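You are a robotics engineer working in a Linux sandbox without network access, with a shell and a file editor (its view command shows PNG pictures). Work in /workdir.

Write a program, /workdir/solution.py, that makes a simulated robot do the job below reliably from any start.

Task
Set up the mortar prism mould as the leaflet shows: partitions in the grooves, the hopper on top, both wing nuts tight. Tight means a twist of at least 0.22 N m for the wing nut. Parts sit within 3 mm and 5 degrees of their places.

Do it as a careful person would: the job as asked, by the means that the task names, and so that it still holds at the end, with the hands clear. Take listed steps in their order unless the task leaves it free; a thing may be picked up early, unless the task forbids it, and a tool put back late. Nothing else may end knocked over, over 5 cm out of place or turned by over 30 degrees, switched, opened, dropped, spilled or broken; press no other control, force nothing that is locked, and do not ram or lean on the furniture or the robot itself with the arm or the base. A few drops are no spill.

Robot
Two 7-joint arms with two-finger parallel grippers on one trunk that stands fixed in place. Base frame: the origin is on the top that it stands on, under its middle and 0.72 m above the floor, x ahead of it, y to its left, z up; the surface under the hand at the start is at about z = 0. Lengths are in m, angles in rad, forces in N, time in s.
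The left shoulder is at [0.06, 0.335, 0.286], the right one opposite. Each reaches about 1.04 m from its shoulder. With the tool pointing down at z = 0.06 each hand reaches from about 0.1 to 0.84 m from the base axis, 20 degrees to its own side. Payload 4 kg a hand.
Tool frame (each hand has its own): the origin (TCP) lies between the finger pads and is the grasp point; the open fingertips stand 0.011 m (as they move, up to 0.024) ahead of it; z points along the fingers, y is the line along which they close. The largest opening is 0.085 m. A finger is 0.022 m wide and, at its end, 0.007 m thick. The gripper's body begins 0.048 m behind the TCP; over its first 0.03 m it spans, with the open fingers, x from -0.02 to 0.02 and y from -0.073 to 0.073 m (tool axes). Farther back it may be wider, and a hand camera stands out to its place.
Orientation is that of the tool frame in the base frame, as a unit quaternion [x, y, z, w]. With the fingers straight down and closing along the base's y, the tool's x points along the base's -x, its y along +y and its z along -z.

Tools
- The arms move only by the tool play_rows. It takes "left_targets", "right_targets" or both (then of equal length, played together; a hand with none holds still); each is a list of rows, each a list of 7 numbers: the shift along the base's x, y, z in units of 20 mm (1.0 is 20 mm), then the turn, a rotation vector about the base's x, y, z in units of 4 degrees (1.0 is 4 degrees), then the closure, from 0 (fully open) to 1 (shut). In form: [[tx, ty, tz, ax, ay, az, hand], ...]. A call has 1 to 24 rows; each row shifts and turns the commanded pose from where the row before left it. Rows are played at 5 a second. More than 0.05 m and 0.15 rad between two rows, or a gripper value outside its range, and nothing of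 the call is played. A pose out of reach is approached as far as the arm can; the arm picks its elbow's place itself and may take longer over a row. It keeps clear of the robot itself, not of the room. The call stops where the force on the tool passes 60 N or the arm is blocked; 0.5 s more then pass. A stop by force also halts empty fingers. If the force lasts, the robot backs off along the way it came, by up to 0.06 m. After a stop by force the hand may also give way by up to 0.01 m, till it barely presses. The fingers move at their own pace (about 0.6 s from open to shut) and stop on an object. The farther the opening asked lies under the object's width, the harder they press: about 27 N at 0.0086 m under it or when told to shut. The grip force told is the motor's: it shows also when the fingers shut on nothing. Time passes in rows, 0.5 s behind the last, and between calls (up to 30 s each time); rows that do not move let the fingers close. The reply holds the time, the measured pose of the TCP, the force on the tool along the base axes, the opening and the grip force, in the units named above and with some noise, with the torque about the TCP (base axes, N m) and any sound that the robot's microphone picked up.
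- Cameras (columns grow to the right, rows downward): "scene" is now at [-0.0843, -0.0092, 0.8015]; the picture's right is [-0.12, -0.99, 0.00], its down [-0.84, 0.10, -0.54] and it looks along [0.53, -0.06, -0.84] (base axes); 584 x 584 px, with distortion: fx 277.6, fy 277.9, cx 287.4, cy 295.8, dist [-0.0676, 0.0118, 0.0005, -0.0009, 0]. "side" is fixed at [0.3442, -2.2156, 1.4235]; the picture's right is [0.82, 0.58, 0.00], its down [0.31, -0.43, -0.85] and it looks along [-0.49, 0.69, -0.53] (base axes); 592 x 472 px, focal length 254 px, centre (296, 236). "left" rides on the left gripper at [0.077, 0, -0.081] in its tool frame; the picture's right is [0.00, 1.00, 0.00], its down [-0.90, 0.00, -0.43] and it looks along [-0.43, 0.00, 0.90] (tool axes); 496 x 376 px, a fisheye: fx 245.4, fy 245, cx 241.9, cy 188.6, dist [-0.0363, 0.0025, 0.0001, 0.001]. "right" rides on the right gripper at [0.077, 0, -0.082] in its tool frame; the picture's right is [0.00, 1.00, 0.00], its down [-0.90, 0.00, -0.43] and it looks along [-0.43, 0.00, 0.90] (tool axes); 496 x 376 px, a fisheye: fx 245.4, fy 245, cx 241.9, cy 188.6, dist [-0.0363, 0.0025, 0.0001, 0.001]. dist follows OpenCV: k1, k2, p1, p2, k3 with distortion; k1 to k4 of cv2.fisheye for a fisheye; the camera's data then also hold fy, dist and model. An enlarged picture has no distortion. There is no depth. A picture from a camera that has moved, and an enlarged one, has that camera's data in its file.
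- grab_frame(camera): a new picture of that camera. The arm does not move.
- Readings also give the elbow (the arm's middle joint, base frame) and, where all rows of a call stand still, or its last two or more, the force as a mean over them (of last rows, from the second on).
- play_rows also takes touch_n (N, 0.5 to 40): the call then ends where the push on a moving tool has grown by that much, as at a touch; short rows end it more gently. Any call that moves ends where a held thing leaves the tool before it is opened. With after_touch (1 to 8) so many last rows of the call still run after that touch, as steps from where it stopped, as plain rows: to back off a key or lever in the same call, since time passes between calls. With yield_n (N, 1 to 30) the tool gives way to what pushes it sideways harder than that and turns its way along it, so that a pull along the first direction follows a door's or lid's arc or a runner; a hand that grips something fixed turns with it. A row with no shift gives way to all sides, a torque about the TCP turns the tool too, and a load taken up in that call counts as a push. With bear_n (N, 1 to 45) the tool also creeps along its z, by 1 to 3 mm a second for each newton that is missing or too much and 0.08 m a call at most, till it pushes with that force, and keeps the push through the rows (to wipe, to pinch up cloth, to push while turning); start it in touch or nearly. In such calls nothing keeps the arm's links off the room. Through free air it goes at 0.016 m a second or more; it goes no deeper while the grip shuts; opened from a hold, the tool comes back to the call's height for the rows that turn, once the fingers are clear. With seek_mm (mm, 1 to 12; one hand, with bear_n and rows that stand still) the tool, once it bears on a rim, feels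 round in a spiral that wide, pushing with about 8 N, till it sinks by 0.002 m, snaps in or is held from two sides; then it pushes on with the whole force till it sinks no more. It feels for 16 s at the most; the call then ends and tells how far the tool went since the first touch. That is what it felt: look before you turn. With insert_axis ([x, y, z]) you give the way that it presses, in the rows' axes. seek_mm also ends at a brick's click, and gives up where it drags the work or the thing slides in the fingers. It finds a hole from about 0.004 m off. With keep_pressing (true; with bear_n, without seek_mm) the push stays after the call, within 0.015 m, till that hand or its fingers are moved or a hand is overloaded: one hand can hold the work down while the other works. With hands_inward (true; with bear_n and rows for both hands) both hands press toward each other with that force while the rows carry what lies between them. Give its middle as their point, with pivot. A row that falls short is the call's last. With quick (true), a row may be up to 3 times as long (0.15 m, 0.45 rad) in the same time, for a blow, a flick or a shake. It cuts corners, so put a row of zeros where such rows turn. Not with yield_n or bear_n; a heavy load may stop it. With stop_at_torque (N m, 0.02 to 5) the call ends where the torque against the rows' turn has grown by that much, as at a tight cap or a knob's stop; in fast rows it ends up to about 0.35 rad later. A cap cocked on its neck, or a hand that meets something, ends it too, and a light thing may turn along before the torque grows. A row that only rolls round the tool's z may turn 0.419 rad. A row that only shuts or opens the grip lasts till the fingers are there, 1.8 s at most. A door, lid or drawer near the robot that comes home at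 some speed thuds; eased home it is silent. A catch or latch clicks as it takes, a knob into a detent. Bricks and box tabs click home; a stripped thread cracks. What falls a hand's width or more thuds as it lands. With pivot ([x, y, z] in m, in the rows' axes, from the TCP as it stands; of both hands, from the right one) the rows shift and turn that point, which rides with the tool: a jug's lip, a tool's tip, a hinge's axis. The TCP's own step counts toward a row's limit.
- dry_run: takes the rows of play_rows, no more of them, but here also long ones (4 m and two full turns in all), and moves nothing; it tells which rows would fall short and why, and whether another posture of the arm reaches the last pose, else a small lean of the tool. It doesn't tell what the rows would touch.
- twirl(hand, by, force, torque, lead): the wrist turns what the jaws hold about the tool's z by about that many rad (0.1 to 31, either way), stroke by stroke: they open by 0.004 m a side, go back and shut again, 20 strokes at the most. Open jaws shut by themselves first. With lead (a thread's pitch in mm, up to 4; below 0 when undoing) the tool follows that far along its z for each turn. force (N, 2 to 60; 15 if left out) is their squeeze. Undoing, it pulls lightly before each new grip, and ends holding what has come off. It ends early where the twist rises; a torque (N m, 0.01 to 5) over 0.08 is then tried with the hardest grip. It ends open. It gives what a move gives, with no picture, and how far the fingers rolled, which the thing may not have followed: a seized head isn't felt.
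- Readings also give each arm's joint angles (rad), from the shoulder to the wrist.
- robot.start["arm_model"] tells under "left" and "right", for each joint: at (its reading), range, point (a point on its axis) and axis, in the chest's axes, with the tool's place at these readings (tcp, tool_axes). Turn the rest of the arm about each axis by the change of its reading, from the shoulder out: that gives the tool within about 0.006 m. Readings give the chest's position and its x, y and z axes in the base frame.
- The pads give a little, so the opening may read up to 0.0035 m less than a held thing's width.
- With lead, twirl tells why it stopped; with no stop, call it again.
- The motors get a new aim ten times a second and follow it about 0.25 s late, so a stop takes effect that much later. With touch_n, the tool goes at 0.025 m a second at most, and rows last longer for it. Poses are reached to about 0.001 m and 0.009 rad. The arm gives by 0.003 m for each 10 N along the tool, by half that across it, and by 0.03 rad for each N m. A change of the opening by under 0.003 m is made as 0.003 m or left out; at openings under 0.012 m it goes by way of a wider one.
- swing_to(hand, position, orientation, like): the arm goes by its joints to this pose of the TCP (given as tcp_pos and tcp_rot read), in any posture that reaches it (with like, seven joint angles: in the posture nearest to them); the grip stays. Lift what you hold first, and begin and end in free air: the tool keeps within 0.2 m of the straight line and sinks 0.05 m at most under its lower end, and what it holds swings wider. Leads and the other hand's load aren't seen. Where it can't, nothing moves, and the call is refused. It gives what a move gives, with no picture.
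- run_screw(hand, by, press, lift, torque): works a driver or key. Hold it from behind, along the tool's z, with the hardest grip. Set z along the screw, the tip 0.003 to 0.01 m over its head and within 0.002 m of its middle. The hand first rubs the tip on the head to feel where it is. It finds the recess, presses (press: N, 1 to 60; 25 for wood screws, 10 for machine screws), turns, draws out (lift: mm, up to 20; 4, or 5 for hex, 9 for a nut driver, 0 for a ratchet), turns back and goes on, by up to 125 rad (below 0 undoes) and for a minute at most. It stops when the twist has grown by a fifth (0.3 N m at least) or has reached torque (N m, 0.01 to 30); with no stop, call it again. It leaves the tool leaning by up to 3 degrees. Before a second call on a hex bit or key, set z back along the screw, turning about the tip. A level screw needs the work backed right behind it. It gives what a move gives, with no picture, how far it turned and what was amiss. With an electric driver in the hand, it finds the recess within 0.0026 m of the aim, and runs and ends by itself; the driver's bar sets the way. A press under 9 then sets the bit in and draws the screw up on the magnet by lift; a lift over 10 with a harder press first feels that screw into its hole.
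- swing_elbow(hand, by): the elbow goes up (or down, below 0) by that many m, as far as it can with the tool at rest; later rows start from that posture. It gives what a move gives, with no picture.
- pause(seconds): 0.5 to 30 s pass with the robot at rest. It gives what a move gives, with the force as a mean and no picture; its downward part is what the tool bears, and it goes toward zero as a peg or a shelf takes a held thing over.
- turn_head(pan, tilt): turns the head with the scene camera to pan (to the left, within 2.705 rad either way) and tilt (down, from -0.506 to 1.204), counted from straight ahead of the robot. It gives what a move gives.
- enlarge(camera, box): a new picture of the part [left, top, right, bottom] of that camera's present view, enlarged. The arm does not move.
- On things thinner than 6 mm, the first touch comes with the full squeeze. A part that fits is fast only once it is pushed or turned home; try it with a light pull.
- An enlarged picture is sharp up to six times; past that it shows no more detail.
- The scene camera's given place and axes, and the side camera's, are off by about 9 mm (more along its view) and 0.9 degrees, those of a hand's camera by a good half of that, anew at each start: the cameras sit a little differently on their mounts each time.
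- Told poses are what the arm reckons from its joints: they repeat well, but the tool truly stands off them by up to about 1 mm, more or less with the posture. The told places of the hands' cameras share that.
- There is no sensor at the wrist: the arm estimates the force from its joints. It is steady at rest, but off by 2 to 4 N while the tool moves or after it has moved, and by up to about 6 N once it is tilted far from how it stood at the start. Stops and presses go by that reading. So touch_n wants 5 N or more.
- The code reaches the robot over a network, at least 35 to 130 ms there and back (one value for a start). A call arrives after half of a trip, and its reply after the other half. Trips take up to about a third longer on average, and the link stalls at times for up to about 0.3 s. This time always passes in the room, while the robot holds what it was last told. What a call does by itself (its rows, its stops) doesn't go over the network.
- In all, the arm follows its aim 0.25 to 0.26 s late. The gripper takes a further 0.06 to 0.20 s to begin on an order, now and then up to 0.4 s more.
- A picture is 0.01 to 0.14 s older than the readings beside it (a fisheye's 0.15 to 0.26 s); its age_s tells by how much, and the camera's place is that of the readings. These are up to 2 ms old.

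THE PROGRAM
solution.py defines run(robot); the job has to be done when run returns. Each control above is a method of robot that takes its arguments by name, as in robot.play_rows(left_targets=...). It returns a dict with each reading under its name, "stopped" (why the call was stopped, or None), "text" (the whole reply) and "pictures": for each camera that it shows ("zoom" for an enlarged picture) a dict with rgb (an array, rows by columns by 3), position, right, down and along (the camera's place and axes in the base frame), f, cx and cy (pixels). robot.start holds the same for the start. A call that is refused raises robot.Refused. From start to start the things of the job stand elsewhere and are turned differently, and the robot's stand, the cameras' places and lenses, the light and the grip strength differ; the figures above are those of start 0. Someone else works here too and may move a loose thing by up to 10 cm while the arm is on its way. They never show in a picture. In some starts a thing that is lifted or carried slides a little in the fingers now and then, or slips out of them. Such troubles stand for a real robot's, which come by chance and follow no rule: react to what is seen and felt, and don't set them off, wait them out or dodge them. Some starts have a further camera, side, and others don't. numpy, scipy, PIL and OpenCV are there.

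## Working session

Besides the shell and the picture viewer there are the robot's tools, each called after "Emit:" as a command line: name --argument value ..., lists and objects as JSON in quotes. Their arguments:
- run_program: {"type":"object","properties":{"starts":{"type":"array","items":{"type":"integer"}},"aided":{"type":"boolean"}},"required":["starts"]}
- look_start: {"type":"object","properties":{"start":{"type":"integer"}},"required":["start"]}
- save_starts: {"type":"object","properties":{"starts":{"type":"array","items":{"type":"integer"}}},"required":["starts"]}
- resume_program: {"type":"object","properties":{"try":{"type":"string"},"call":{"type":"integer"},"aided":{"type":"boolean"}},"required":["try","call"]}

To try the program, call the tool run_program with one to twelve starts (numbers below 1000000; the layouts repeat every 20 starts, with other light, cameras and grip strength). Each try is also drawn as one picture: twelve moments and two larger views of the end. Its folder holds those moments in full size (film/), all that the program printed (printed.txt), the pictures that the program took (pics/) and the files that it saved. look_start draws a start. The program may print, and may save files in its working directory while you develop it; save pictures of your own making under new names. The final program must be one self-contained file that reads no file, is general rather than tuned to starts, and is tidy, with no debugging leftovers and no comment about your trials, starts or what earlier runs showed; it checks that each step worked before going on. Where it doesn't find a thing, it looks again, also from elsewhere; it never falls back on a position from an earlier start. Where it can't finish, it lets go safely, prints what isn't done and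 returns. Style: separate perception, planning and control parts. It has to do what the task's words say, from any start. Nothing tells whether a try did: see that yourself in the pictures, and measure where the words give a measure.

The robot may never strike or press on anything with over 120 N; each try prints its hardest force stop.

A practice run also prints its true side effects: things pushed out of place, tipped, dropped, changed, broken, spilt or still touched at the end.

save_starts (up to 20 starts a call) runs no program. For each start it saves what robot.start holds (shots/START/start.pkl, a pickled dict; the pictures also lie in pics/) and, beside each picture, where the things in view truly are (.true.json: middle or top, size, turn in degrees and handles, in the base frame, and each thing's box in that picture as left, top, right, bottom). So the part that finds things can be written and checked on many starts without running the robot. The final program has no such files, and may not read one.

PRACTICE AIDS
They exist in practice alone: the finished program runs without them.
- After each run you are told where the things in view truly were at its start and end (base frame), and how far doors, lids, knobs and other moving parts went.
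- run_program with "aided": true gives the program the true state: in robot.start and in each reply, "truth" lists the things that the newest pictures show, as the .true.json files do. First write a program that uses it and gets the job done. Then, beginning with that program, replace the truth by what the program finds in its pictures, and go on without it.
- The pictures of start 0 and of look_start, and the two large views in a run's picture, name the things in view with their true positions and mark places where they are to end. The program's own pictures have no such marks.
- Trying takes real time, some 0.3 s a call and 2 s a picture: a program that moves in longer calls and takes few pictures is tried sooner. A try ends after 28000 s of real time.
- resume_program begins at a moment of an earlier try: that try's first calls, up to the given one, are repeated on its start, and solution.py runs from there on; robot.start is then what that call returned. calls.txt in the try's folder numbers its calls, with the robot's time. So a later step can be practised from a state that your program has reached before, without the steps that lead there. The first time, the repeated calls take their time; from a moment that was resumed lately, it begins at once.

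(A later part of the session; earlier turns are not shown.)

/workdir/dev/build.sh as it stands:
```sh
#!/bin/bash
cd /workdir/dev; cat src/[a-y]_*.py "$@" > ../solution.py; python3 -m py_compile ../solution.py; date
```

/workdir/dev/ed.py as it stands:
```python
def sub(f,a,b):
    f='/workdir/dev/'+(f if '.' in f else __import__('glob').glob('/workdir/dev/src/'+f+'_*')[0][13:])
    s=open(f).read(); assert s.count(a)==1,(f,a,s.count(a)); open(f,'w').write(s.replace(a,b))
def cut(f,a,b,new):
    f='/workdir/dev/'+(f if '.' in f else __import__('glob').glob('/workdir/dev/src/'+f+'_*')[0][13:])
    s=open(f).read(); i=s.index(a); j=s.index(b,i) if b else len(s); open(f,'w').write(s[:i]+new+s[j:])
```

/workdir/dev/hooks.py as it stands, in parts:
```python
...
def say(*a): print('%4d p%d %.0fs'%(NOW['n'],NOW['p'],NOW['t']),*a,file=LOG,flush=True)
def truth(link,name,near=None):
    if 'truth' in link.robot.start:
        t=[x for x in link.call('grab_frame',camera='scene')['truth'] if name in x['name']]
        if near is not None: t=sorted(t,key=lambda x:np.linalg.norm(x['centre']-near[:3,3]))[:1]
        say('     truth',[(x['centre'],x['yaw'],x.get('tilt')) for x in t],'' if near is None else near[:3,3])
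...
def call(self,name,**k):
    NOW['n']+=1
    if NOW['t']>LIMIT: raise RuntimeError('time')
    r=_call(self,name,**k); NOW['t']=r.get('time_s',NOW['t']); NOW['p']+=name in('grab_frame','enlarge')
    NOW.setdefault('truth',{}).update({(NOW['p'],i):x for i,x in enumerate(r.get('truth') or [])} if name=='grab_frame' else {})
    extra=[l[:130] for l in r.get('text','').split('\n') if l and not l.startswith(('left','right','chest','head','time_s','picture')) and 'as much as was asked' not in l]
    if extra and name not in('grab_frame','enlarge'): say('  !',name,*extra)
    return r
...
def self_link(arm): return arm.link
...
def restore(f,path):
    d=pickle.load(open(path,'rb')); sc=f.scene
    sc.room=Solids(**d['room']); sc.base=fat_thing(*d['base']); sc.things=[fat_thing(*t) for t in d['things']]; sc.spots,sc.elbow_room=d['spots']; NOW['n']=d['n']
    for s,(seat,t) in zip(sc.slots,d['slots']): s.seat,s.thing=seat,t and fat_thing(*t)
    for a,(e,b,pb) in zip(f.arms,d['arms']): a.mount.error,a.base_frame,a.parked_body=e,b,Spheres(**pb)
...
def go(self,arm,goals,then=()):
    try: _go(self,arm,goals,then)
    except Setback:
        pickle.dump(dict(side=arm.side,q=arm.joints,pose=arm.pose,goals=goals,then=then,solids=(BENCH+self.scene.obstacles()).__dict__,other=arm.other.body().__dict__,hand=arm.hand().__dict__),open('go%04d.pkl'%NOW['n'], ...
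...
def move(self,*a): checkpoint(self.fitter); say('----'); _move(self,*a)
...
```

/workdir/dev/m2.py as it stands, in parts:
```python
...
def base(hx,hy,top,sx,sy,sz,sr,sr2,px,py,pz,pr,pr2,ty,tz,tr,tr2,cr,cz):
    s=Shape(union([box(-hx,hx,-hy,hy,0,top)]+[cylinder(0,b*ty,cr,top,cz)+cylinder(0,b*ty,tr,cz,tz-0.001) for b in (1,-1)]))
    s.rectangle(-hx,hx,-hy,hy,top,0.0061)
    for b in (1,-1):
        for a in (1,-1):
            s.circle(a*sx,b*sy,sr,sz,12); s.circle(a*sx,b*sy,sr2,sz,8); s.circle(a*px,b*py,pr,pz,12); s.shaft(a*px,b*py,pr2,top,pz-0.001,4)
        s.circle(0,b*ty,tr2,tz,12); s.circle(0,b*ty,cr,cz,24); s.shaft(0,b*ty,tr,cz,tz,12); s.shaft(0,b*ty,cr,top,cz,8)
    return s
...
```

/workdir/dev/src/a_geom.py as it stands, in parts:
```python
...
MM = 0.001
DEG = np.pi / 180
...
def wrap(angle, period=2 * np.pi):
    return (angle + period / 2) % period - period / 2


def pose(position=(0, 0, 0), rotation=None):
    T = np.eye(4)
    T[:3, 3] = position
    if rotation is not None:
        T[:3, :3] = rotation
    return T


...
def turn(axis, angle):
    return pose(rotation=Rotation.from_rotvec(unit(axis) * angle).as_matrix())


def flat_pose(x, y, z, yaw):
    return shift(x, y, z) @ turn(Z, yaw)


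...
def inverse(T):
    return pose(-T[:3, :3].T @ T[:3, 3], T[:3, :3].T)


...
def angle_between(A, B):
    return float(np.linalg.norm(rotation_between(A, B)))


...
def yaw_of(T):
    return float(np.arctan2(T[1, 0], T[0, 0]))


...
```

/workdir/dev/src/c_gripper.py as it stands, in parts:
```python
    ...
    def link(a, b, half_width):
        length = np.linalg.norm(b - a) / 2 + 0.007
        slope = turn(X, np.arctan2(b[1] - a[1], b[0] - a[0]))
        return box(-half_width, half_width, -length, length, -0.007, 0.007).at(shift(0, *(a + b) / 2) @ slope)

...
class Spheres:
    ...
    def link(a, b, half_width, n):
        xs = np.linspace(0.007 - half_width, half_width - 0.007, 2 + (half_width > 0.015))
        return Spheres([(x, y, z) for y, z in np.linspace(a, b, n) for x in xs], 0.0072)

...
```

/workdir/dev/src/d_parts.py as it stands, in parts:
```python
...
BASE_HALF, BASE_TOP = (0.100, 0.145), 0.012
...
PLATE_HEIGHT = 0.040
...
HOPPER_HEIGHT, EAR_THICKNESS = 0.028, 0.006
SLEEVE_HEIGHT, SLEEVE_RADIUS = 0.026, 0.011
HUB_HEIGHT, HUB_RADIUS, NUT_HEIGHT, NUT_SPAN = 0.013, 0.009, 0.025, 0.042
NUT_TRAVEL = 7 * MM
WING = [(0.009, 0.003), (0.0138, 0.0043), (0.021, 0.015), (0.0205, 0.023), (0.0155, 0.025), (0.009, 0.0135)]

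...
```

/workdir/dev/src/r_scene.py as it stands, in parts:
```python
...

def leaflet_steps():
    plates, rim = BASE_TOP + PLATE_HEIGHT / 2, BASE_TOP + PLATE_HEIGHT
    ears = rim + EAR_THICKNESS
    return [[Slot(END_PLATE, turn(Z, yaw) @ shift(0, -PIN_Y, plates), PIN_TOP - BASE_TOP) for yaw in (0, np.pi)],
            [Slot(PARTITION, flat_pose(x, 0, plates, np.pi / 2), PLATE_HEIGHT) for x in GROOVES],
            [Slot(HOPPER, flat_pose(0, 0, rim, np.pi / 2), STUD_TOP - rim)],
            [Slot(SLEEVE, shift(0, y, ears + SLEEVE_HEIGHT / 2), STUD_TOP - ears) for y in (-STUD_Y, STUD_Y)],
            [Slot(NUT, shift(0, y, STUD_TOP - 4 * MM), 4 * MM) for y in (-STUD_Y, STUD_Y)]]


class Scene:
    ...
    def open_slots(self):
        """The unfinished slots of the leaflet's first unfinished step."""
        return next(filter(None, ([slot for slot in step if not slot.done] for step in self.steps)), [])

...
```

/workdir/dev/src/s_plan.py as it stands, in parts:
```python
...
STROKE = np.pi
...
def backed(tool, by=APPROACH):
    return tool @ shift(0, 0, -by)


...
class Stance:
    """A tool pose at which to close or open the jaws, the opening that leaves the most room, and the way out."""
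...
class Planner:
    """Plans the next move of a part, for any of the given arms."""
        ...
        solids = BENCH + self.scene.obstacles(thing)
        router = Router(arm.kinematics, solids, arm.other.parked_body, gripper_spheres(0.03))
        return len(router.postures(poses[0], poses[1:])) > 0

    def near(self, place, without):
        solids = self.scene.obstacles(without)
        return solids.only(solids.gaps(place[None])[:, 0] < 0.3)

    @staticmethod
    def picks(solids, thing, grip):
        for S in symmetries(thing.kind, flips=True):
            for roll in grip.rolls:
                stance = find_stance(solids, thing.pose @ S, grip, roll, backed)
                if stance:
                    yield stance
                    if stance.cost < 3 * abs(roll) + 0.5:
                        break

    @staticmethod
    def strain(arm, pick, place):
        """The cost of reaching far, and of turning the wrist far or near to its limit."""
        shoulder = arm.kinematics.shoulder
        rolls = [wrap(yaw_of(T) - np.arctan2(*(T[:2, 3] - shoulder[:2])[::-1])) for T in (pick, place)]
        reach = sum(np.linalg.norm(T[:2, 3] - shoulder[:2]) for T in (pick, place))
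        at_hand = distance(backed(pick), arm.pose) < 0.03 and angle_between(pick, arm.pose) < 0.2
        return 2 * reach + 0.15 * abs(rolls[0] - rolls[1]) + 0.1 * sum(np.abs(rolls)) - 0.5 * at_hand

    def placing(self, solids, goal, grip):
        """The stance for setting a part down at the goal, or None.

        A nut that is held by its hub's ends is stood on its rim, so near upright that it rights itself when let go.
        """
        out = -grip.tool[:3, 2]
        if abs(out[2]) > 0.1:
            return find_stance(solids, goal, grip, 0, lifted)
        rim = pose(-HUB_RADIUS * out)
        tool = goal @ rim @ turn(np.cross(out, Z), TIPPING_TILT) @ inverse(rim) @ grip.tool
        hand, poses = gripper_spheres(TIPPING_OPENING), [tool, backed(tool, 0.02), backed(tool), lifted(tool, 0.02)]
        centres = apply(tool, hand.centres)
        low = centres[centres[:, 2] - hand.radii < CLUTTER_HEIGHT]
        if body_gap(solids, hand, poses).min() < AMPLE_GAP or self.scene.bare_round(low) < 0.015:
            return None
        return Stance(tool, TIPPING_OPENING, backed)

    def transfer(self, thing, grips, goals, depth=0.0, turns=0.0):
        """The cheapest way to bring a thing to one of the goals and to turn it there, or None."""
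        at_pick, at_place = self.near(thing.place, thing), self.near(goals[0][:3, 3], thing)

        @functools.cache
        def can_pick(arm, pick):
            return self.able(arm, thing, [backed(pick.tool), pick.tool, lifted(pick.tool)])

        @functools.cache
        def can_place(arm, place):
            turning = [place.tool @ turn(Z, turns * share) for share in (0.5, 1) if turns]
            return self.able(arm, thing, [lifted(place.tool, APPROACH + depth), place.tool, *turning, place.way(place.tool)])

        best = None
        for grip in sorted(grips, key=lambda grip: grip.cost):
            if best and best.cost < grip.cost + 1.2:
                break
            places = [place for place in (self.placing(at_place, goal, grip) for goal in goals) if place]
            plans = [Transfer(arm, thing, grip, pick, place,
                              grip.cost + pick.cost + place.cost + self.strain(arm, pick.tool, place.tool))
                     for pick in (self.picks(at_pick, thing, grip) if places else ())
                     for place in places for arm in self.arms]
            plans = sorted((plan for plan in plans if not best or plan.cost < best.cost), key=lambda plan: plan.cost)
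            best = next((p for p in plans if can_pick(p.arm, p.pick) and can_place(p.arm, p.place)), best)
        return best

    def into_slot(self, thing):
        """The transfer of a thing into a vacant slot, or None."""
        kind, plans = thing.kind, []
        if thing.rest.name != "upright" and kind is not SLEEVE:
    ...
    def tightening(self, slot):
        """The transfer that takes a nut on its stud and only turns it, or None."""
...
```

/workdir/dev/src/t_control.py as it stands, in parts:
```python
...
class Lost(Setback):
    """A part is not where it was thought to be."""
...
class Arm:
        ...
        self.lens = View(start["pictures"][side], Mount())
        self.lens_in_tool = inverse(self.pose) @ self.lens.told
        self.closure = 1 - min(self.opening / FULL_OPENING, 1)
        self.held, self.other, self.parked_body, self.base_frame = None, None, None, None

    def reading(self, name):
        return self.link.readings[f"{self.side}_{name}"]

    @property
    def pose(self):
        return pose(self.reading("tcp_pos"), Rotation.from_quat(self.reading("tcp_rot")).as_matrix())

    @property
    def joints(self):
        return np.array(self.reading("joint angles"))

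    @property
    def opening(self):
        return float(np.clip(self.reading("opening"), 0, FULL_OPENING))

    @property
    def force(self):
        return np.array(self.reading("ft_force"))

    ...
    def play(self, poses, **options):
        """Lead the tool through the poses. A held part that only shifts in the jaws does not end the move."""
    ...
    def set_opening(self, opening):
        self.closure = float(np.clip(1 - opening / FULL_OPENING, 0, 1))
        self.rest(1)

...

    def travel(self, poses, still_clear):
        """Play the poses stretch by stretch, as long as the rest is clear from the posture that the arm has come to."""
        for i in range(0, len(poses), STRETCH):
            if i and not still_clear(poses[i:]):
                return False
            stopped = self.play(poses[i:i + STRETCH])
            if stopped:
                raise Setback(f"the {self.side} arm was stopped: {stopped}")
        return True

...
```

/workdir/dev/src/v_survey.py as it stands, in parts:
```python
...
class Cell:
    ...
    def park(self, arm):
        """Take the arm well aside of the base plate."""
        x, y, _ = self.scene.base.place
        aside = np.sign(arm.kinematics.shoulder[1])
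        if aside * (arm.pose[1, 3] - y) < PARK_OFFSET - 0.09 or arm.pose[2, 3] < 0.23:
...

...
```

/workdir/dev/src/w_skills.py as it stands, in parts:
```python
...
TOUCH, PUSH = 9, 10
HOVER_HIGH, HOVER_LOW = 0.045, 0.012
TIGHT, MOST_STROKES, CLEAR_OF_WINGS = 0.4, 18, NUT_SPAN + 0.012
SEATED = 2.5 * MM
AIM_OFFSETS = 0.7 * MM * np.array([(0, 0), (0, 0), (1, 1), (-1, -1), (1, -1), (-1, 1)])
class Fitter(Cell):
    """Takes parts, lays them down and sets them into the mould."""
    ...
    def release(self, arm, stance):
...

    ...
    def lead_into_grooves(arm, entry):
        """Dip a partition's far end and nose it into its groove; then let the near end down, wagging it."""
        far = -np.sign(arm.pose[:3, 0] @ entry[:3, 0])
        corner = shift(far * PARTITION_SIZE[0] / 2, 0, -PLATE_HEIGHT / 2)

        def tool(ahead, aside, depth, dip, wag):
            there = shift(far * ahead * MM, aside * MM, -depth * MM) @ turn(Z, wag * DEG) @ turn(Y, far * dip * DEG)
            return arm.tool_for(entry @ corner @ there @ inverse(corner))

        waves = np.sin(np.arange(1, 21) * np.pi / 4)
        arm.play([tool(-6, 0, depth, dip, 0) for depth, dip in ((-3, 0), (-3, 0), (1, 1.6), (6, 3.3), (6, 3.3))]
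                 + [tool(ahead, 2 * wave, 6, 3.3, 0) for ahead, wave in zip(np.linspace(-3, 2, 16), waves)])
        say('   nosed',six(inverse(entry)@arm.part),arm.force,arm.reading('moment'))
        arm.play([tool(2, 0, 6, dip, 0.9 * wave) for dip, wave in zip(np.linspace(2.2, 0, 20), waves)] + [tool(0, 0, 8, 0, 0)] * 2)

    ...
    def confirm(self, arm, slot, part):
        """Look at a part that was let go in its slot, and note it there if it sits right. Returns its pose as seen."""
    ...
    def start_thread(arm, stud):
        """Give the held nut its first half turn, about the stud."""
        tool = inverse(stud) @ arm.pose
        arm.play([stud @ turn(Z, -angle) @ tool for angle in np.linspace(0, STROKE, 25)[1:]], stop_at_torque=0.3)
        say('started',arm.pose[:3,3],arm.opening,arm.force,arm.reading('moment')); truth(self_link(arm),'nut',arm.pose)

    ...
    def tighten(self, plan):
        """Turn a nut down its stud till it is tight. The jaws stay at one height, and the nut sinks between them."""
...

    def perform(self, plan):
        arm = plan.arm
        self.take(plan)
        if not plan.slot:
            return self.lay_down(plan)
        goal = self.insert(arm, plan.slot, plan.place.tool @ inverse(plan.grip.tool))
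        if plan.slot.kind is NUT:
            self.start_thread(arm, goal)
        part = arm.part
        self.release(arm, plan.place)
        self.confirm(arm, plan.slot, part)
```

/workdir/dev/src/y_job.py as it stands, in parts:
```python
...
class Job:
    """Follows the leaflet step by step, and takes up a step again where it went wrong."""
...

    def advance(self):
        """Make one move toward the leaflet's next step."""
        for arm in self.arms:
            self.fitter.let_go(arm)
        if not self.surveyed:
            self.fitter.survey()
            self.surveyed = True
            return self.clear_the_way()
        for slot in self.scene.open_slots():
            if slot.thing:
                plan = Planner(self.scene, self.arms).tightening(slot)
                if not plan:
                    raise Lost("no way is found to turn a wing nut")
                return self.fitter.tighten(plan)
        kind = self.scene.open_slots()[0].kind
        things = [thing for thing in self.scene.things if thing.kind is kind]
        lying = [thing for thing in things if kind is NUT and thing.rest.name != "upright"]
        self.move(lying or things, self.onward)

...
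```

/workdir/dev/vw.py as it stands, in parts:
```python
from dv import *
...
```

View /workdir/runs/044_start2/film.png

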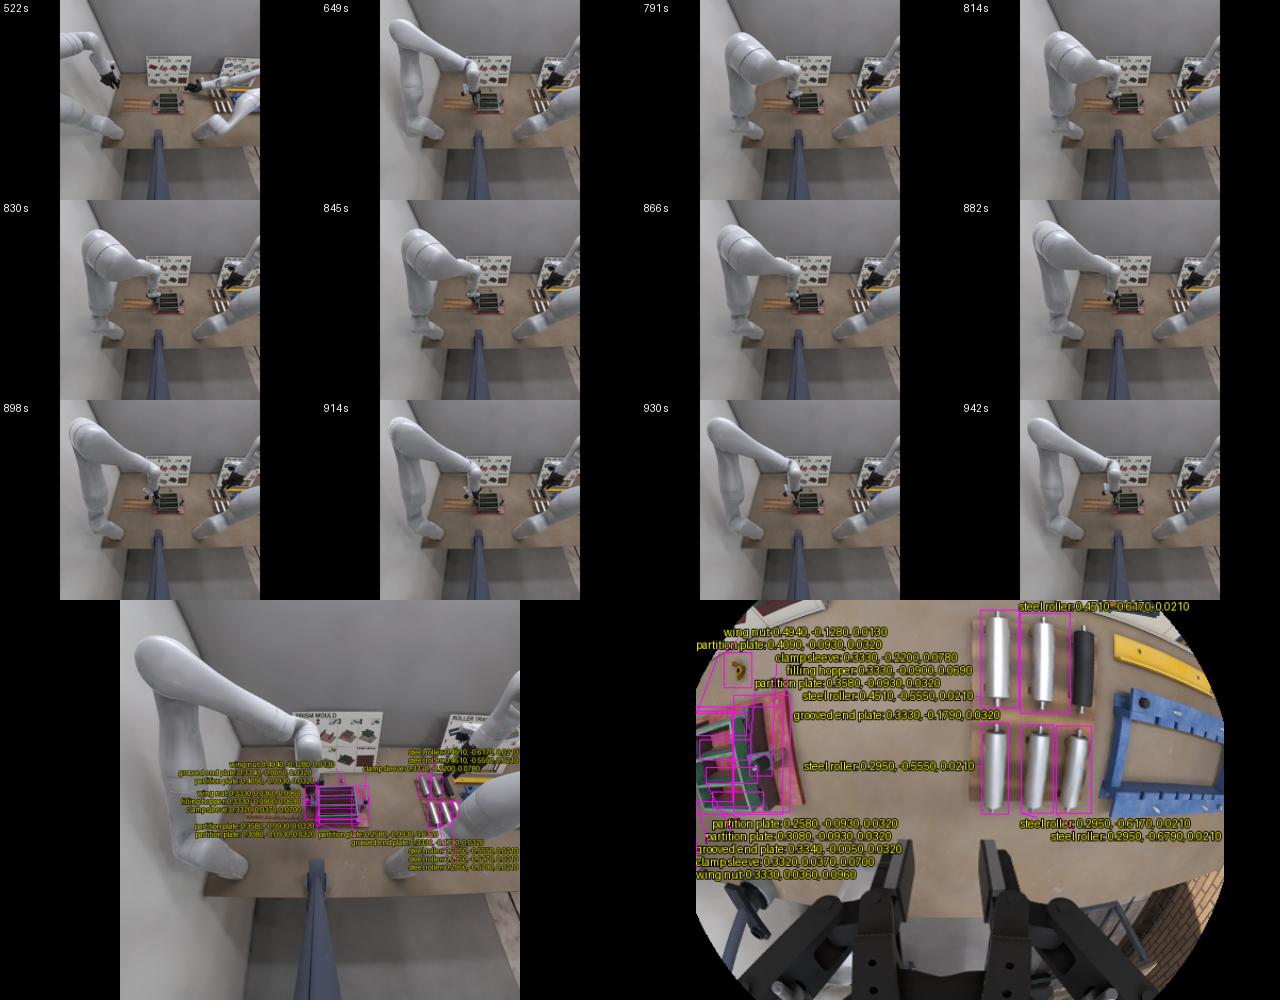

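```bash
cd /workdir/runs && grep -v truth 023_start8/log.txt | cut -c1-130 | tail -32; grep truth 023_start8/log.txt | cut -c1-110 | tail -12
```

```text
20 go n=12 sw=False cpu=0.02 dq=0.06 [ 0.3801 -0.3903  0.0576] err [-0.4  0.6  0.2] [ 0.03  0.11 -0.12] F [ 1.   0.4 -0.1] [-0.12,
21 move [ 0.381  -0.3912  0.0275] err [ 0.5 -0.3  0.1] [0.03 0.11 0.02] F [ 2.3 -0.6 -0.7] [0.05, 0.29, 0.04] w 0.0345 0.1 t 339.8
22 jaw [ 0.381  -0.3913  0.0275] err [0. 0. 0.] [0. 0. 0.] F [ 2.2 -0.9 -1.1] [0.08, 0.25, 0.04] w 0.0179 28.8 t 341.0
23 move [ 0.3808 -0.3907  0.1571] err [ 0.3  0.2 -0.3] [-0.   -0.    0.02] F [ 0.3 -1.5 -3. ] [0.18, 0.13, -0.07] w 0.0179 29.2 t 
24 go n=8 sw=False cpu=0.01 dq=0.01 [ 0.3329 -0.2196  0.1353] err [-0.5 -0.1  0.8] [0.34 0.07 0.29] F [ 1.7 -1.5 -1.3] [0.24, 0.19
25 still [ 0.333  -0.22    0.1353] err [ 0.1 -0.4  0. ] [ 0.    0.   -0.22] F [ 1.4 -1.6 -1.2] [0.24, 0.17, 0.08] w 0.0179 28.8 t 
nut in hand [  -0.4    -0.41   28.44 -179.86   -0.55    0.15] 0.907069481856246 [0.5034 0.1043 0.6839 5.9228 8.6014 4.2358]
stud [ 0.06 -0.2   0.    0.    0.   -0.  ] 1.0 [0.9013 0.4678 0.3    0.1    0.1    0.1   ]
G [ 0.333  -0.2196  0.1234] [ 1.124  0.328  0.942  2.264 -0.415  0.724 -2.592]
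27 move [ 0.3333 -0.2195  0.1303] err [ 0.3  0.1 -0.1] [0. 0. 0.] F [ 1.7 -1.2 -1.4] [0.11, 0.3, 0.09] w 0.0179 28.1 t 347.1
28 move [ 0.333  -0.2197  0.1256] err [-0.  -0.1 -0.8] [0. 0. 0.] F [ 2.6 -1.6 -2.7] [0.24, 0.4, 0.09] w 0.0179 28.2 t 348.0
29 move [ 0.3335 -0.2195  0.1188] err [0.5 0.1 1.4] [-0.09 -0.14 -0.  ] F [ 0.2  0.7 -0.8] [-0.18, -0.02, 0.04] w 0.0179 29.0 t 34
30 still [ 0.3335 -0.2194  0.1188] err [0.  0.1 0. ] [-0.   -0.    0.11] F [ 0.   0.9 -0.7] [-0.2, -0.01, 0.04] w 0.0179 28.5 t 35
31 turn [ 0.336  -0.2271  0.1188] err [0. 0. 0.] [0. 0. 0.] F [  5.5 -16.7   5.5] [-0.35, 0.1, 0.07] w 0.0168 28.7 t 354.0
[ 1.155  1.527  2.222  2.292 -1.077  2.    -3.077]
32 turn [ 0.336  -0.2271  0.1188] err [0. 0. 0.] [0. 0. 0.] F [  6.7 -14.4   5.7] [-0.35, 0.07, 0.05] w 0.0168 28.9 t 355.2
[ 1.143  1.543  2.239  2.292 -1.075  2.023 -3.065]
33 turn [ 0.3358 -0.2272  0.1188] err [0. 0. 0.] [0. 0. 0.] F [ 10.1 -11.    5.5] [-0.33, 0.16, 0.04] w 0.0168 28.9 t 356.5
[ 1.14   1.548  2.248  2.297 -1.075  2.03  -3.067]
34 still [ 0.3358 -0.2272  0.1188] err [0. 0. 0.] [-0.07 -0.09 -0.  ] F [  9.9 -10.9   5.5] [-0.33, 0.14, 0.04] w 0.0168 28.8 t 35
35 move [ 0.3358 -0.2272  0.1187] err [ 0.   0.  -4.1] [ 0.29  0.22 -0.06] F [ 0.1  0.8 -0.6] [-0.25, -0.01, 0.03] w 0.0168 29.0 t
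36 still [ 0.336  -0.2274  0.1187] err [ 0.2 -0.2  0. ] [0.46 0.66 0.  ] F [-0.6 -0.3  0. ] [-0.15, -0.18, -0.01] w 0.0168 28.9 t 
37 move [ 0.3359 -0.2271  0.1188] err [0.1 0.1 0. ] [0.03 0.25 0.35] F [ 4.5 -6.   0.3] [-0.1, 0.09, 0.01] w 0.0168 29.0 t 360.7
38 jaw [ 0.336  -0.2271  0.1188] err [0. 0. 0.] [0. 0. 0.] F [ 0.5 -1.1 -0.6] [0.04, 0.11, 0.03] w 0.056 0.0 t 362.4
39 move [ 0.332  -0.2208  0.1225] err [-4.   6.3 -2.3] [ 0.38 -0.02 -0.3 ] F [ 0.  -1.   0.1] [0.08, -0.06, -0.09] w 0.056 0.0 t 3
40 jaw [ 0.332  -0.2209  0.1222] err [0. 0. 0.] [0. 0. 0.] F [ 0.2 -1.2 -0.4] [0.1, -0.02, -0.08] w 0.0501 0.0 t 367.0
42 twirl [ 0.3319 -0.2205  0.1195] err [0. 0. 0.] [0. 0. 0.] F [ 1.  -2.2 -0.7] [0.14, 0.07, 0.14] w 0.0164 29.0 t 384.9 fingers r
[ 1.353  1.117  1.869  2.304 -1.049  1.47  -1.665]
43 twirl [ 0.3332 -0.2196  0.1164] err [0. 0. 0.] [0. 0. 0.] F [ 1.4 -1.2  0.2] [0.04, 0.26, 0.05] w 0.026 0.0 t 441.6 fingers rol
[ 1.367  0.658  1.445  2.309 -0.864  0.932 -2.014]
44 twirl [ 0.3331 -0.2196  0.1137] err [0. 0. 0.] [0. 0. 0.] F [ 0.3 -1.5  0.3] [0.18, 0.14, 0.05] w 0.026 0.1 t 501.6 fingers rol
[ 1.388  0.86   1.634  2.313 -0.986  1.143 -3.06 ]
   truth [([0.383, -0.386, 0.015], 150.0, 21, [0.0, 0.03]), ([0.46, -0.234, 0.009], -20.0, 90, [0.0, 0.018])]
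   truth [([0.38, -0.391, 0.013], 150.0, 0, [0.0, 0.025]), ([0.46, -0.234, 0.009], -20.0, 90, [0.0, 0.018])]
   truth [([0.332, -0.221, 0.12], -155.0, 0, [0.108, 0.133]), ([0.46, -0.234, 0.009], -20.0, 90, [0.0, 0.018])
   truth [([0.333, -0.22, 0.104], -159.0, 0, [0.091, 0.116]), ([0.46, -0.234, 0.009], -20.0, 90, [0.0, 0.018])
   truth [([0.333, -0.22, 0.104], 92.0, 0, [0.091, 0.116]), ([0.46, -0.234, 0.009], -20.0, 90, [0.0, 0.018])]
   truth [([0.333, -0.22, 0.104], 92.0, 0, [0.091, 0.116]), ([0.46, -0.234, 0.009], -20.0, 90, [0.0, 0.018])]
   truth [([0.333, -0.22, 0.104], 92.0, 0, [0.091, 0.116]), ([0.46, -0.234, 0.009], -20.0, 90, [0.0, 0.018])]
   truth [([0.333, -0.22, 0.104], 92.0, 0, [0.091, 0.116]), ([0.46, -0.234, 0.009], -20.0, 90, [0.0, 0.018])]
   truth [([0.333, -0.22, 0.104], 92.0, 0, [0.091, 0.116]), ([0.46, -0.234, 0.009], -20.0, 90, [0.0, 0.018])]
   truth [([0.333, -0.22, 0.103], 5.0, 0, [0.091, 0.116]), ([0.46, -0.234, 0.009], -20.0, 90, [0.0, 0.018])]
   truth [([0.333, -0.22, 0.103], 4.0, 0, [0.091, 0.116]), ([0.46, -0.234, 0.009], -20.0, 90, [0.0, 0.018])]
   truth [([0.333, -0.22, 0.103], -65.0, 0, [0.091, 0.116]), ([0.46, -0.234, 0.009], -20.0, 90, [0.0, 0.018])]
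```

```bash
cd /workdir/runs && for r in 024 025 026; do echo == $r; wc -l ${r}_start8/log.txt; done; grep -v '^\[' 026_start8/log.txt | sed -E 's/err \[[^]]*\] \[[^]]*\]//; s/, \(\[0.46.*//' | cut -c1-150 | tail -36
```

```text
== 024
36 024_start8/log.txt
== 025
42 025_start8/log.txt
== 026
50 026_start8/log.txt
13 jaw [ 0.3793 -0.3925  0.0355]  F [ 0.7 -1.8 -0.2] [0.2, 0.05, 0.11] w 0.0364 0.0 t 320.2
14 move [ 0.3798 -0.3923  0.0858]  F [ 0.4  0.4 -0.5] [-0.14, 0.07, -0.13] w 0.0364 0.1 t 321.2
   truth [([0.386, -0.39, 0.009], 150.0, 90, [-0.007, 0.024])]
tool z [-0.2113 -0.366  -0.9063] nut z [0.5   0.866 0.   ]
15 jaw [ 0.3798 -0.3923  0.0854]  F [ 0.5  0.2 -0.5] [-0.08, 0.12, -0.12] w 0.0564 0.0 t 322.4
16 go n=13 sw=False cpu=0.02 dq=0.01 [ 0.3949 -0.3635  0.0821]  F [ 0.8 -1.7 -1.3] [-0.03, 0.02, -0.06] w 0.0564 0.0 t 325.7
17 still [ 0.395  -0.3636  0.082 ]  F [ 0.9 -1.7 -1.3] [-0.03, 0.03, -0.07] w 0.0564 0.1 t 326.5
nut [-2.33 -0.02  3.43  0.    0.09  5.47] 0.337444747503788
gap [0.0004]
19 move [ 0.3901 -0.382   0.0333]  F [ 1.9 -0.9 -0.9] [-0.03, 0.23, -0.1] w 0.0564 0.0 t 327.7
20 move [ 0.3876 -0.3852  0.0261]  F [ 1.1 -1.  -1.3] [0.03, 0.24, -0.08] w 0.0564 0.0 t 328.5
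21 jaw [ 0.3883 -0.3845  0.0274]  F [ 2.9 -0.4  1.2] [-0.2, 0.32, -0.15] w 0.0416 29.2 t 330.3
gap [0.0041 0.0067 0.0089 0.0078 0.0066 0.0051 0.0036 0.0019] [-1.4969  1.1167 -0.8823  2.1406  0.2022  0.4802  1.6625]
23 tipped [ 0.3786 -0.4008  0.0334]  F [ 0.8 -0.8  0.5] [0.18, 0.24, 0.05] w 0.0168 28.3 t 331.8 stopped in row 5 (right hand): the held thing left th
   truth [([0.376, -0.401, 0.015], -140.0, 42, [-0.009, 0.039])]
24 jaw [ 0.3782 -0.4008  0.0333]  F [-0.3 -0.2 -1.8] [0.16, 0.06, 0.03] w 0.056 0.0 t 333.2
   truth [([0.369, -0.409, 0.013], -140.0, 0, [0.0, 0.025])]
25 move [ 0.3786 -0.4014  0.0837]  F [ 0.8 -0.9 -2.4] [0.21, 0.15, 0.03] w 0.056 0.0 t 334.4
26 jaw [ 0.3785 -0.4014  0.0834]  F [ 0.6 -0.3 -2.1] [0.15, 0.11, 0.08] w 0.0341 0.1 t 335.6
27 go n=13 sw=False cpu=0.02 dq=0.01 [ 0.3722 -0.406   0.0897]  F [ 0.3 -1.1 -1.6] [0.21, 0.03, -0.06] w 0.0341 0.1 t 338.9
28 still [ 0.3723 -0.4062  0.0898]  F [ 0.3 -1.2 -1.6] [0.22, 0.03, -0.06] w 0.0341 0.0 t 339.8
upright [ 0.98  3.82 -0.01 -0.   -0.   -2.69] 0.49236662379571183
30 go n=1 sw=False cpu=0.00 dq=0.02 [ 0.3688 -0.4091  0.0578]  F [ 1.2 -1.5 -1.2] [0.26, 0.14, 0.06] w 0.0341 0.0 t 340.9
31 move [ 0.3688 -0.409   0.0466]  F [ 0.4 -0.9  0.8] [0.12, 0.1, 0.09] w 0.0341 0.6 t 342.4 stopped in row 2 (right hand): the force on the tool chan
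32 jaw [ 0.3691 -0.4091  0.0462]  F [ 1.9 -0.2 -0.7] [0.03, 0.32, 0.04] w 0.0 20.8 t 344.1
33 move [ 0.3698 -0.409   0.1585]  F [ 0.5 -0.4 -1.3] [0.03, 0.04, 0.06] w 0.0 20.7 t 345.5
34 go n=6 sw=False cpu=0.01 dq=0.12 [ 0.3334 -0.22    0.1521]  F [ 1.7 -1.7 -1.4] [0.19, 0.22, 0.07] w 0.0 21.0 t 347.4
35 still [ 0.3325 -0.2198  0.1522]  F [ 1.4 -0.9 -1.2] [0.13, 0.17, 0.16] w 0.0 20.9 t 348.4
   truth [([0.355, -0.422, 0.013], -140.0, 0, [0.0, 0.025])]
nut in hand [   0.51    0.48   46.3  -179.9    -0.55    0.3 ] 0.4260625002354572 [ 0.5778  0.2687  0.9492  8.9882  8.9425 14.079 ]
stud [-0.37 -0.12  0.    0.   -0.   -0.  ] 1.0 [0.5499 0.9638 0.3    0.1    0.1    0.1   ]
G [ 0.333  -0.2204  0.1413] [-0.253  0.297 -0.763  2.192  0.295  0.754  1.218]
37 move [ 0.3334 -0.2197  0.1478]  F [ 2.  -0.8 -0.7] [0.03, 0.24, 0.16] w 0.0 20.9 t 349.6
38 move [ 0.3333 -0.2214  0.1441]  F [ 1.7 -1.1 -0.6] [0.07, 0.26, 0.03] w 0.0 20.9 t 350.4
39 move [ 0.3323 -0.2196  0.1354]  F [ 0.2 -0.7 -0.2] [0.05, 0.13, 0.09] w 0.0 21.1 t 351.8
   truth [([0.355, -0.422, 0.013], -140.0, 0, [0.0, 0.025])]
```

```bash
cd /workdir/runs && for r in 024 025; do echo == $r; grep -v '^\[' ${r}_start8/log.txt | sed -E 's/err \[[^]]*\] \[[^]]*\]//; s/, \(\[0.46.*//' | cut -c1-135 | tail -24; done
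```

```text
== 024
11 still [ 0.3338 -0.2177  0.1185]  F [ 0.4 -1.3 -2.2] [0.21, 0.02, 0.1] w 0.0 23.7 t 374.7
   truth []
13 still [ 0.3338 -0.2177  0.1185]  F [ 0.4  0.8 -0.5] [-0.07, 0.0, 0.06] w 0.0 24.0 t 377.0
   truth []
15 still [ 0.3338 -0.2178  0.1185]  F [ 1.6 -0.6 -1.2] [0.05, 0.27, 0.06] w 0.0 23.5 t 379.2
   truth []
17 still [ 0.334  -0.2178  0.1185]  F [ 1.  -0.1 -2.4] [-0.02, 0.17, 0.02] w 0.0 23.9 t 381.4
   truth []
19 still [ 0.3341 -0.2178  0.1185]  F [ 1.4 -1.2 -1.5] [0.16, 0.16, -0.02] w 0.0 23.4 t 383.6
   truth []
21 still [ 0.3338 -0.218   0.1185]  F [ 2.5 -1.  -1.5] [0.06, 0.35, -0.01] w 0.0 23.4 t 385.9
   truth []
23 still [ 0.334  -0.2179  0.1185]  F [ 0.8 -1.3 -0.8] [0.07, 0.11, 0.0] w 0.0 23.0 t 388.1
   truth []
25 still [ 0.334  -0.2181  0.1185]  F [ 0.2 -0.4 -0.6] [0.02, -0.05, 0.0] w 0.0 23.6 t 390.3
   truth []
27 still [ 0.3336 -0.2178  0.1184]  F [ 1.6 -0.8 -2.2] [0.01, 0.25, 0.08] w 0.0 24.2 t 392.6
   truth []
29 still [ 0.3339 -0.2178  0.1186]  F [ 0.6 -3.3 -1.6] [0.44, 0.08, 0.07] w 0.0 23.6 t 394.8
   truth []
31 still [ 0.3341 -0.2175  0.1186]  F [ 0.2 -1.5 -2.1] [0.2, 0.04, 0.01] w 0.0 23.0 t 397.2
   truth []
33 still [ 0.3341 -0.2178  0.1186]  F [ 0.4 -0.7 -1.6] [0.0, 0.05, 0.05] w 0.0 23.8 t 399.4
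   truth []
== 025
== case 15 7.5 0.039 [0.464, -0.032, 0.008] 136.0 120 [-0.006, 0.022]
39 still [ 0.4672 -0.0305  0.0229]  F [-1.4 -4.7  4.3] [0.42, -0.04, 0.07] w 0.0393 0.3 t 52.9
shut 52.9 w 0.0393 0.3 [ 21.  -16.5   8.8] 88.0 63 [-0.011, 0.038]
lifted 54.1 w 0.0387 0.2 [ 14.1 -15.2  32.2] 77.0 90 [-0.007, 0.024]
waited 59.0 w 0.0387 0.0 [ 13.8 -15.4  32.4] 77.0 90 [-0.007, 0.024]
shaken 61.2 w 0.0387 0.1 [ 14.5 -16.2  35.3] 77.0 90 [-0.007, 0.024]
shaken 63.1 w 0.0387 0.0 [ 14.6 -15.9  34.5] 77.0 90 [-0.007, 0.024]
shaken 65.3 w 0.0387 0.1 [ 13.6 -16.   34.9] 77.0 90 [-0.007, 0.024]
== case 18 6 0 [0.465, -0.014, 0.009] 78.0 90 [-0.007, 0.024]
55 still [ 0.4706 -0.0155  0.0253]  F [ 1.2 -1.3 -1.4] [0.12, 0.13, 0.03] w 0.004 25.2 t 75.7
shut 75.7 w 0.004 25.2 [22.1  0.9 12.3] -13.0 2 [0.0, 0.026]
lifted 76.8 w 0.004 25.2 [23.1  0.9 12.6] -12.0 2 [0.02, 0.046]
waited 81.7 w 0.004 24.8 [22.7  0.8 12.8] -12.0 2 [0.02, 0.047]
shaken 83.8 w 0.004 24.7 [22.3  0.8 12. ] -12.0 2 [0.019, 0.046]
shaken 86.0 w 0.004 24.4 [22.8  0.5 12.7] -12.0 2 [0.02, 0.046]
shaken 88.1 w 0.004 24.3 [22.4  0.1 12.1] -12.0 2 [0.02, 0.046]
== case 12 7.5 0 [0.491, -0.02, 0.013] -13.0 0 [0.0, 0.025]
70 still [ 0.491  -0.0193  0.0246]  F [ 1.7 -2.  -0.5] [0.29, 0.21, 0.05] w 0.0416 28.8 t 98.3
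shut 98.3 w 0.0416 28.8 [ 0.7 -0.2 11.6] -13.0 1 [0.0, 0.026]
lifted 99.4 w 0.0416 28.8 [ 1.2  0.1 11.9] -13.0 1 [0.019, 0.045]
waited 104.4 w 0.0416 28.9 [ 1.1  0.2 11.6] -13.0 1 [0.019, 0.045]
shaken 106.5 w 0.0416 28.8 [ 0.5 -0.1 11.6] -13.0 2 [0.019, 0.045]
shaken 108.7 w 0.0416 29.1 [ 0.7 -0.2 11.6] -13.0 1 [0.019, 0.045]
shaken 110.8 w 0.0416 28.8 [ 1.4  0.1 11.9] -13.0 1 [0.019, 0.045]
```

```bash
cd /workdir/dev && cat > /tmp/e.py <<'E'
from ed import *
cut('w','''    @staticmethod
    def stroke''','    def perform','''    @staticmethod
    def pull_tight(arm):
        """Turn the nut in the jaws by half a turn at the most, and try the twist wherever it rises.

        Returns the angle turned, and whether the nut is tight.
        """
        start, idle, turned = arm.pose, arm.twist, 0.0
        for _ in range(12):
            stopped = arm.roll(STROKE - turned, 0.13, stop_at_torque=0.3)
            for _ in range(8 if stopped else 0):
                arm.roll(0.025)
                say('   twist',round(wrap(yaw_of(start)-yaw_of(arm.pose)-1.5)/DEG+1.5/DEG,1),arm.opening,arm.twist,idle)
                if min(arm.twist, arm.twist - idle) > TIGHT:
                    return turned, True
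            turned = wrap(yaw_of(start) - yaw_of(arm.pose) - STROKE / 2) + STROKE / 2
            if turned > STROKE - 0.1:
                break
        return turned, False

    def screw_down(self, plan, partner):
        """Turn a nut down its stud by half turns; the jaws stay at one height, and the nut sinks between them.

        A nut that bears alone would lever the hopper up, so it stops short of its sleeve till its partner is down too.
        """
        arm, slot, tool = plan.arm, plan.slot, plan.pick.tool
        self.park(arm.other)
        arm.set_opening(CLEAR_OF_WINGS)
        self.go(arm, [backed(tool)], [tool @ turn(Z, share * STROKE) for share in (0, 0.5, 1)])
        nut = self.confirm(arm, slot, arm.base_frame @ inverse(self.scene.base.frame) @ slot.thing.pose)
        tool = min((flat_pose(*nut[:2, 3], SLEEVE_TOP, yaw_of(nut) + yaw) @ plan.grip.tool for yaw in (0, np.pi)),
                   key=lambda T: angle_between(T, tool))
        stance = Stance(tool, CLEAR_OF_WINGS, lifted)
        if arm.move(backed(tool, 0.03)) or arm.move(tool, 0.005, touch_n=TOUCH):
            self.release(arm, stance)
            raise Lost("the jaws do not get round the wing nut")
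        free = int((slot.gap - 0.6 * MM) / (PITCH * STROKE / (2 * np.pi)))
        total = 0.0
        for stroke in range(MOST_STROKES if partner.gap < SNUG else free):
            if stroke:
                arm.set_opening(CLEAR_OF_WINGS)
                arm.play([tool @ turn(Z, angle) for angle in np.linspace(STROKE, 0, 11)[1:]])
            arm.set_opening(0)
            if stroke < free:
                stopped = arm.roll(STROKE, 0.27, stop_at_torque=0.45)
                turned = STROKE
            else:
                turned, slot.tight = self.pull_tight(arm)
            say('stroke',stroke,free,round(turned/DEG),arm.opening,arm.force,arm.reading('moment'))
            total += turned
            if slot.tight:
                partner.tight &= total < 0.5
                break
        nut = arm.pose @ inverse(plan.grip.tool)
        self.release(arm, stance)
        self.confirm(arm, slot, nut)
        truth(self.link,'nut');truth(self.link,'sleeve')

''')
sub('w','TIGHT, MOST_STROKES, CLEAR_OF_WINGS = 0.4, 18, NUT_SPAN + 0.012\n','TIGHT, SNUG, MOST_STROKES, CLEAR_OF_WINGS = 0.45, 2 * MM, 18, NUT_SPAN + 0.012\n')
sub('d','NUT_TRAVEL = 7 * MM\n','SLEEVE_TOP = BASE_TOP + PLATE_HEIGHT + EAR_THICKNESS + SLEEVE_HEIGHT\nNUT_TRAVEL, PITCH = 7 * MM, 1.25 * MM\n')
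sub('r','''

def leaflet_steps''','''
    @property
    def gap(self):
        """How far a nut on its stud is above its sleeve."""
        return self.thing.pose[2, 3] - SLEEVE_TOP


def leaflet_steps''')
sub('t','''    def travel(''','''    def roll(self, angle, step=0.27, **options):
        """Turn the tool about its own z."""
        angles = np.linspace(0, angle, int(np.ceil(abs(angle) / step)) + 1)[1:]
        return self.play([self.pose @ turn(Z, a) for a in angles], **options)

    def travel(''')
cut('y','''        for slot in self.scene.open_slots():
            if slot.thing:''','        kind = self.scene.open_slots()[0].kind\n        things','''        if all(slot.thing for slot in self.scene.slots):
            return self.tighten()
''')
sub('y','''    def advance(self):''','''    def tighten(self):
        """Work on the higher of the nuts that are not tight."""
        slot = max(self.scene.open_slots(), key=lambda slot: slot.gap)
        plan = Planner(self.scene, self.arms).tightening(slot)
        if not plan:
            raise Lost("no way is found to turn a wing nut")
        self.fitter.screw_down(plan, next(other for other in self.scene.steps[-1] if other is not slot))

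    def advance(self):''')
sub('w',"arm.reading('moment')); truth(self_link(arm),'nut',arm.pose)","arm.reading('moment'))")
E
python3 - < /tmp/e.py
cat > p13.py <<'E'
LIMIT=1150
def jrun(self):
    f=self.fitter; restore(f,'/workdir/runs/040_start2/state0377.pkl'); self.surveyed=True
    _pt=Fitter.pull_tight
    def pt(arm):
        r=_pt(arm); y0=yaw_of(arm.pose)
        if r[1]:
            for k in range(10):
                tr=[x['yaw'] for x in f.link.call('grab_frame',camera='scene')['truth'] if 'nut' in x['name'] and np.linalg.norm(x['centre']-arm.pose[:3,3])<.05]
                say('more',round(wrap(y0-yaw_of(arm.pose))/DEG,1),arm.opening,arm.twist,tr)
                if arm.twist>1.0: break
                arm.roll(0.04)
        return r
    f.pull_tight=pt
    for _ in range(8):
        if self.scene.open_slots(): self.advance()
Job.run=jrun
E
./build.sh hooks.py p13.py
```

```text
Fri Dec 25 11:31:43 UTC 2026
```

Emit:
resume_program --try "040_start2" --call 376 --aided true

```text
start 2: the program ran to its end; ended at 596 s after 58 calls; force stops 0; side effects: none; picture: runs/045_start2/film.png
truly, at the start (base frame, m): partition plate middle [0.39, 0.392, 0.02], turned 168.0 degrees; partition plate middle [0.518, 0.228, 0.02], turned -91.0 degrees; partition plate middle [0.338, 0.23, 0.025], turned 0.0 degrees; partition plate middle [0.338, 0.186, 0.025], turned 0.0 degrees; grooved end plate middle [0.338, 0.142, 0.025], turned -90.0 degrees; grooved end plate middle [0.338, 0.098, 0.025], turned -90.0 degrees; filling hopper middle [0.352, -0.32, 0.014], turned -3.0 degrees; clamp sleeve middle [0.446, -0.208, 0.013], turned 89.0 degrees; clamp sleeve middle [0.45, -0.09, 0.013], turned 137.0 degrees; wing nut middle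 [0.462, 0.064, 0.009], turned -98.0 degrees; wing nut middle [0.452, -0.025, 0.009], turned -73.0 degrees; leaflet middle [0.644, -0.101, 0.133], turned -89.0 degrees
truly, at the end (base frame, m): partition plate middle [0.409, -0.093, 0.032], turned 90.0 degrees; partition plate middle [0.358, -0.093, 0.032], turned -90.0 degrees; partition plate middle [0.258, -0.093, 0.032], turned -90.0 degrees; partition plate middle [0.308, -0.093, 0.032], turned -90.0 degrees; grooved end plate middle [0.334, -0.005, 0.032], turned 90.0 degrees; grooved end plate middle [0.333, -0.179, 0.032], turned -90.0 degrees; filling hopper middle [0.333, -0.091, 0.066], turned 90.0 degrees; clamp sleeve middle [0.334, 0.036, 0.071], turned 119.0 degrees; clamp sleeve middle [0.333, -0.219, 0.071], turned 136.0 degrees; wing nut middle [0.333, 0.036, 0.103], turned -94.0 degrees; wing nut middle [0.333, -0.22, 0.104], turned 135.0 degrees; leaflet middle [0.644, -0.101, 0.133], turned -89.0 degrees; steel roller middle [0.295, -0.555, 0.021], turned -90.0 degrees; steel roller middle [0.451, -0.555, 0.021], turned -90.0 degrees; steel roller middle [0.295, -0.617, 0.021], turned -90.0 degrees; steel roller middle [0.451, -0.617, 0.021], turned -90.0 degrees
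```

```bash
cd /workdir/dev && grep -v 'mould\|seated' ../runs/045_start2/log.txt | cut -c1-150 | head -120
```

```text
 377 p0 0s ----
 383 p1 534s  see wing nut upright (0.4965 -0.2095 0.0100) -6 s0.90 was [  -0.9    2.4   -0.     0.    -0.  -177. ]
 383 p1 534s PLAN right slot pitch0 roll0 bite10 open34 c2.0
 388 p1 541s   grasp w=0.0180 29.4
 394 p2 548s   held [ 0.4 -0.7  0.  -0.1 -0.7  0.1] 0.96 137
 397 p3 551s   held [-0.2  0.6 -0.7  0.   0.  -0.1] 0.97 145
 399 p3 553s   lowered [ 0.5  0.2  0.  -0.3 -0.3 -0.3] [-0.9 -1.   1.3]
 400 p3 558s started [0.333  0.0354 0.1188] 0.018 [-2.1 -0.5 -2. ] [0.08, 0.15, -0.01]
 405 p4 563s   misfit wing nut [-0.1656  0.1778 -0.5307] 0.2
 405 p4 563s ----
 410 p5 568s  see wing nut upright (0.4955 -0.1278 0.0100) 22 s0.87 was [   2.     4.4   -0.     0.     0.  -175.7]
 410 p5 568s PLAN right slot pitch0 roll-0 bite10 open34 c2.5
 415 p5 576s   grasp w=0.0180 28.6
 420 p6 581s   held [0.  0.6 0.6 0.7 1.3 5.9] 0.7 145
 423 p7 584s   held [-0.2  0.1 -0.5 -0.3 -2.   3. ] 0.89 141
 425 p7 586s   lowered [-0.5  0.3 -0.7  0.2  0.  -0.4] [-0.8 -1.4  1.4]
 426 p7 590s started [ 0.3329 -0.2207  0.1191] 0.0168 [-3.7 -4.7 -0.5] [-0.17, -0.11, 0.0]
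 431 p8 595s   misfit wing nut [-0.4194 -0.0785 -0.0208] 0.2
 432 p8 596s Traceback (most recent call last):
  File "solution.py", line 2568, in run
    _run(robot); say('END')
    ~~~~^^^^^^^
  File "solution.py", line 2478, in run
    Job(robot).run()
    ~~~~~~~~~~~~~~^^
  File "solution.py", line 2585, in jrun
    if self.scene.open_slots(): self.advance()
                                ~~~~~~~~~~~~^^
  File "solution.py", line 2451, in advance
    return self.tighten()
           ~~~~~~~~~~~~^^
  File "solution.py", line 2440, in tighten
    self.fitter.screw_down(plan, next(other for other in self.scene.steps[-1] if other is not slot))
    ~~~~~~~~~~~~~~~~~~~~~~^^^^^^^^^^^^^^^^^^^^^^^^^^^^^^^^^^^^^^^^^^^^^^^^^^^^^^^^^^^^^^^^^^^^^^^^^^
  File "solution.py", line 2355, in screw_down
    self.go(arm, [backed(tool)], [tool @ turn(Z, share * STROKE) for share in (0, 0.5, 1)])
    ~~~~~~~^^^^^^^^^^^^^^^^^^^^^^^^^^^^^^^^^^^^^^^^^^^^^^^^^^^^^^^^^^^^^^^^^^^^^^^^^^^^^^^^
  File "solution.py", line 2556, in go
    try: _go(self,arm,goals,then)
         ~~~^^^^^^^^^^^^^^^^^^^^^
  File "solution.py", line 2064, in go
    raise Setback(f"the {arm.side} arm finds no clear way")
<run_path>.Setback: the right arm finds no clear way
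```

```bash
cd /workdir/dev && export OMP_NUM_THREADS=1 && cat t9.py && python3 t9.py 045_start2
```

```text
from vw import *
f=glob.glob(f'/workdir/runs/{sys.argv[1]}/go*.pkl')[-1]; d=pickle.load(open(f,'rb'))
st=start(int(sys.argv[1].split('start')[1])%20)
chest = pose(st["chest position"], np.array(st["chest axes"]).T)
K=Kinematics(st['arm_model'][d['side']],chest)
R=Router(K,Solids(**d['solids']),Spheres(**d['other']),Spheres(**d['hand']))
print(d['side'],d['q'],six(d['pose']),[six(g) for g in d['goals']],[six(g) for g in d['then']])
print('hand gaps',R.hand_gap([d['pose'],*d['goals']]),'link',R.link_gap(d['q'][None]))
for g in d['goals'][:3]:
    P=R.postures(g,d['then']); print(len(P),P[:4],R.link_gap(P[:4]) if len(P) else '')
    for k in range(3): t0=time.time(); r=R.route(d['q'],d['pose'],g,d['then'],k); print(k,r and (len(r),[(T[:3,3],q.round(1)) for T,q in r.swings]),time.time()-t0)
right [ 1.155  1.424  2.339  2.215 -0.946  2.047 -3.056] [ 331.5  -222.8   173.9   100.52  148.62    0.72] [array([ 331.85, -220.59,  183.38, -166.39,   68.27,    0.18])] [array([ 331.79, -220.38,  118.38, -166.39,   68.27,    0.18]), array([ 331.79, -220.38,  118.38,  -69.43,  166.05,    0.29]), array([ 331.79, -220.38,  118.38,  -68.28, -166.42,   -0.23])]
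hand gaps [0.0427 0.05  ] link [0.05]
11 [[-0.6641  0.7222 -1.6226  2.1356 -2.3519 -1.1862  1.0274]
 [-0.6419  0.8285 -1.7095  2.136  -2.2807 -1.2883  0.9195]
 [-0.673   0.616  -1.5283  2.1353 -2.4373 -1.0932  1.1464]
 [-0.6096  0.9338 -1.7927  2.1365 -2.2224 -1.3975  0.8206]] [0.05 0.05 0.05 0.05]
0 None 0.17351317405700684
1 None 0.06676030158996582
2 None 5.786989212036133
```

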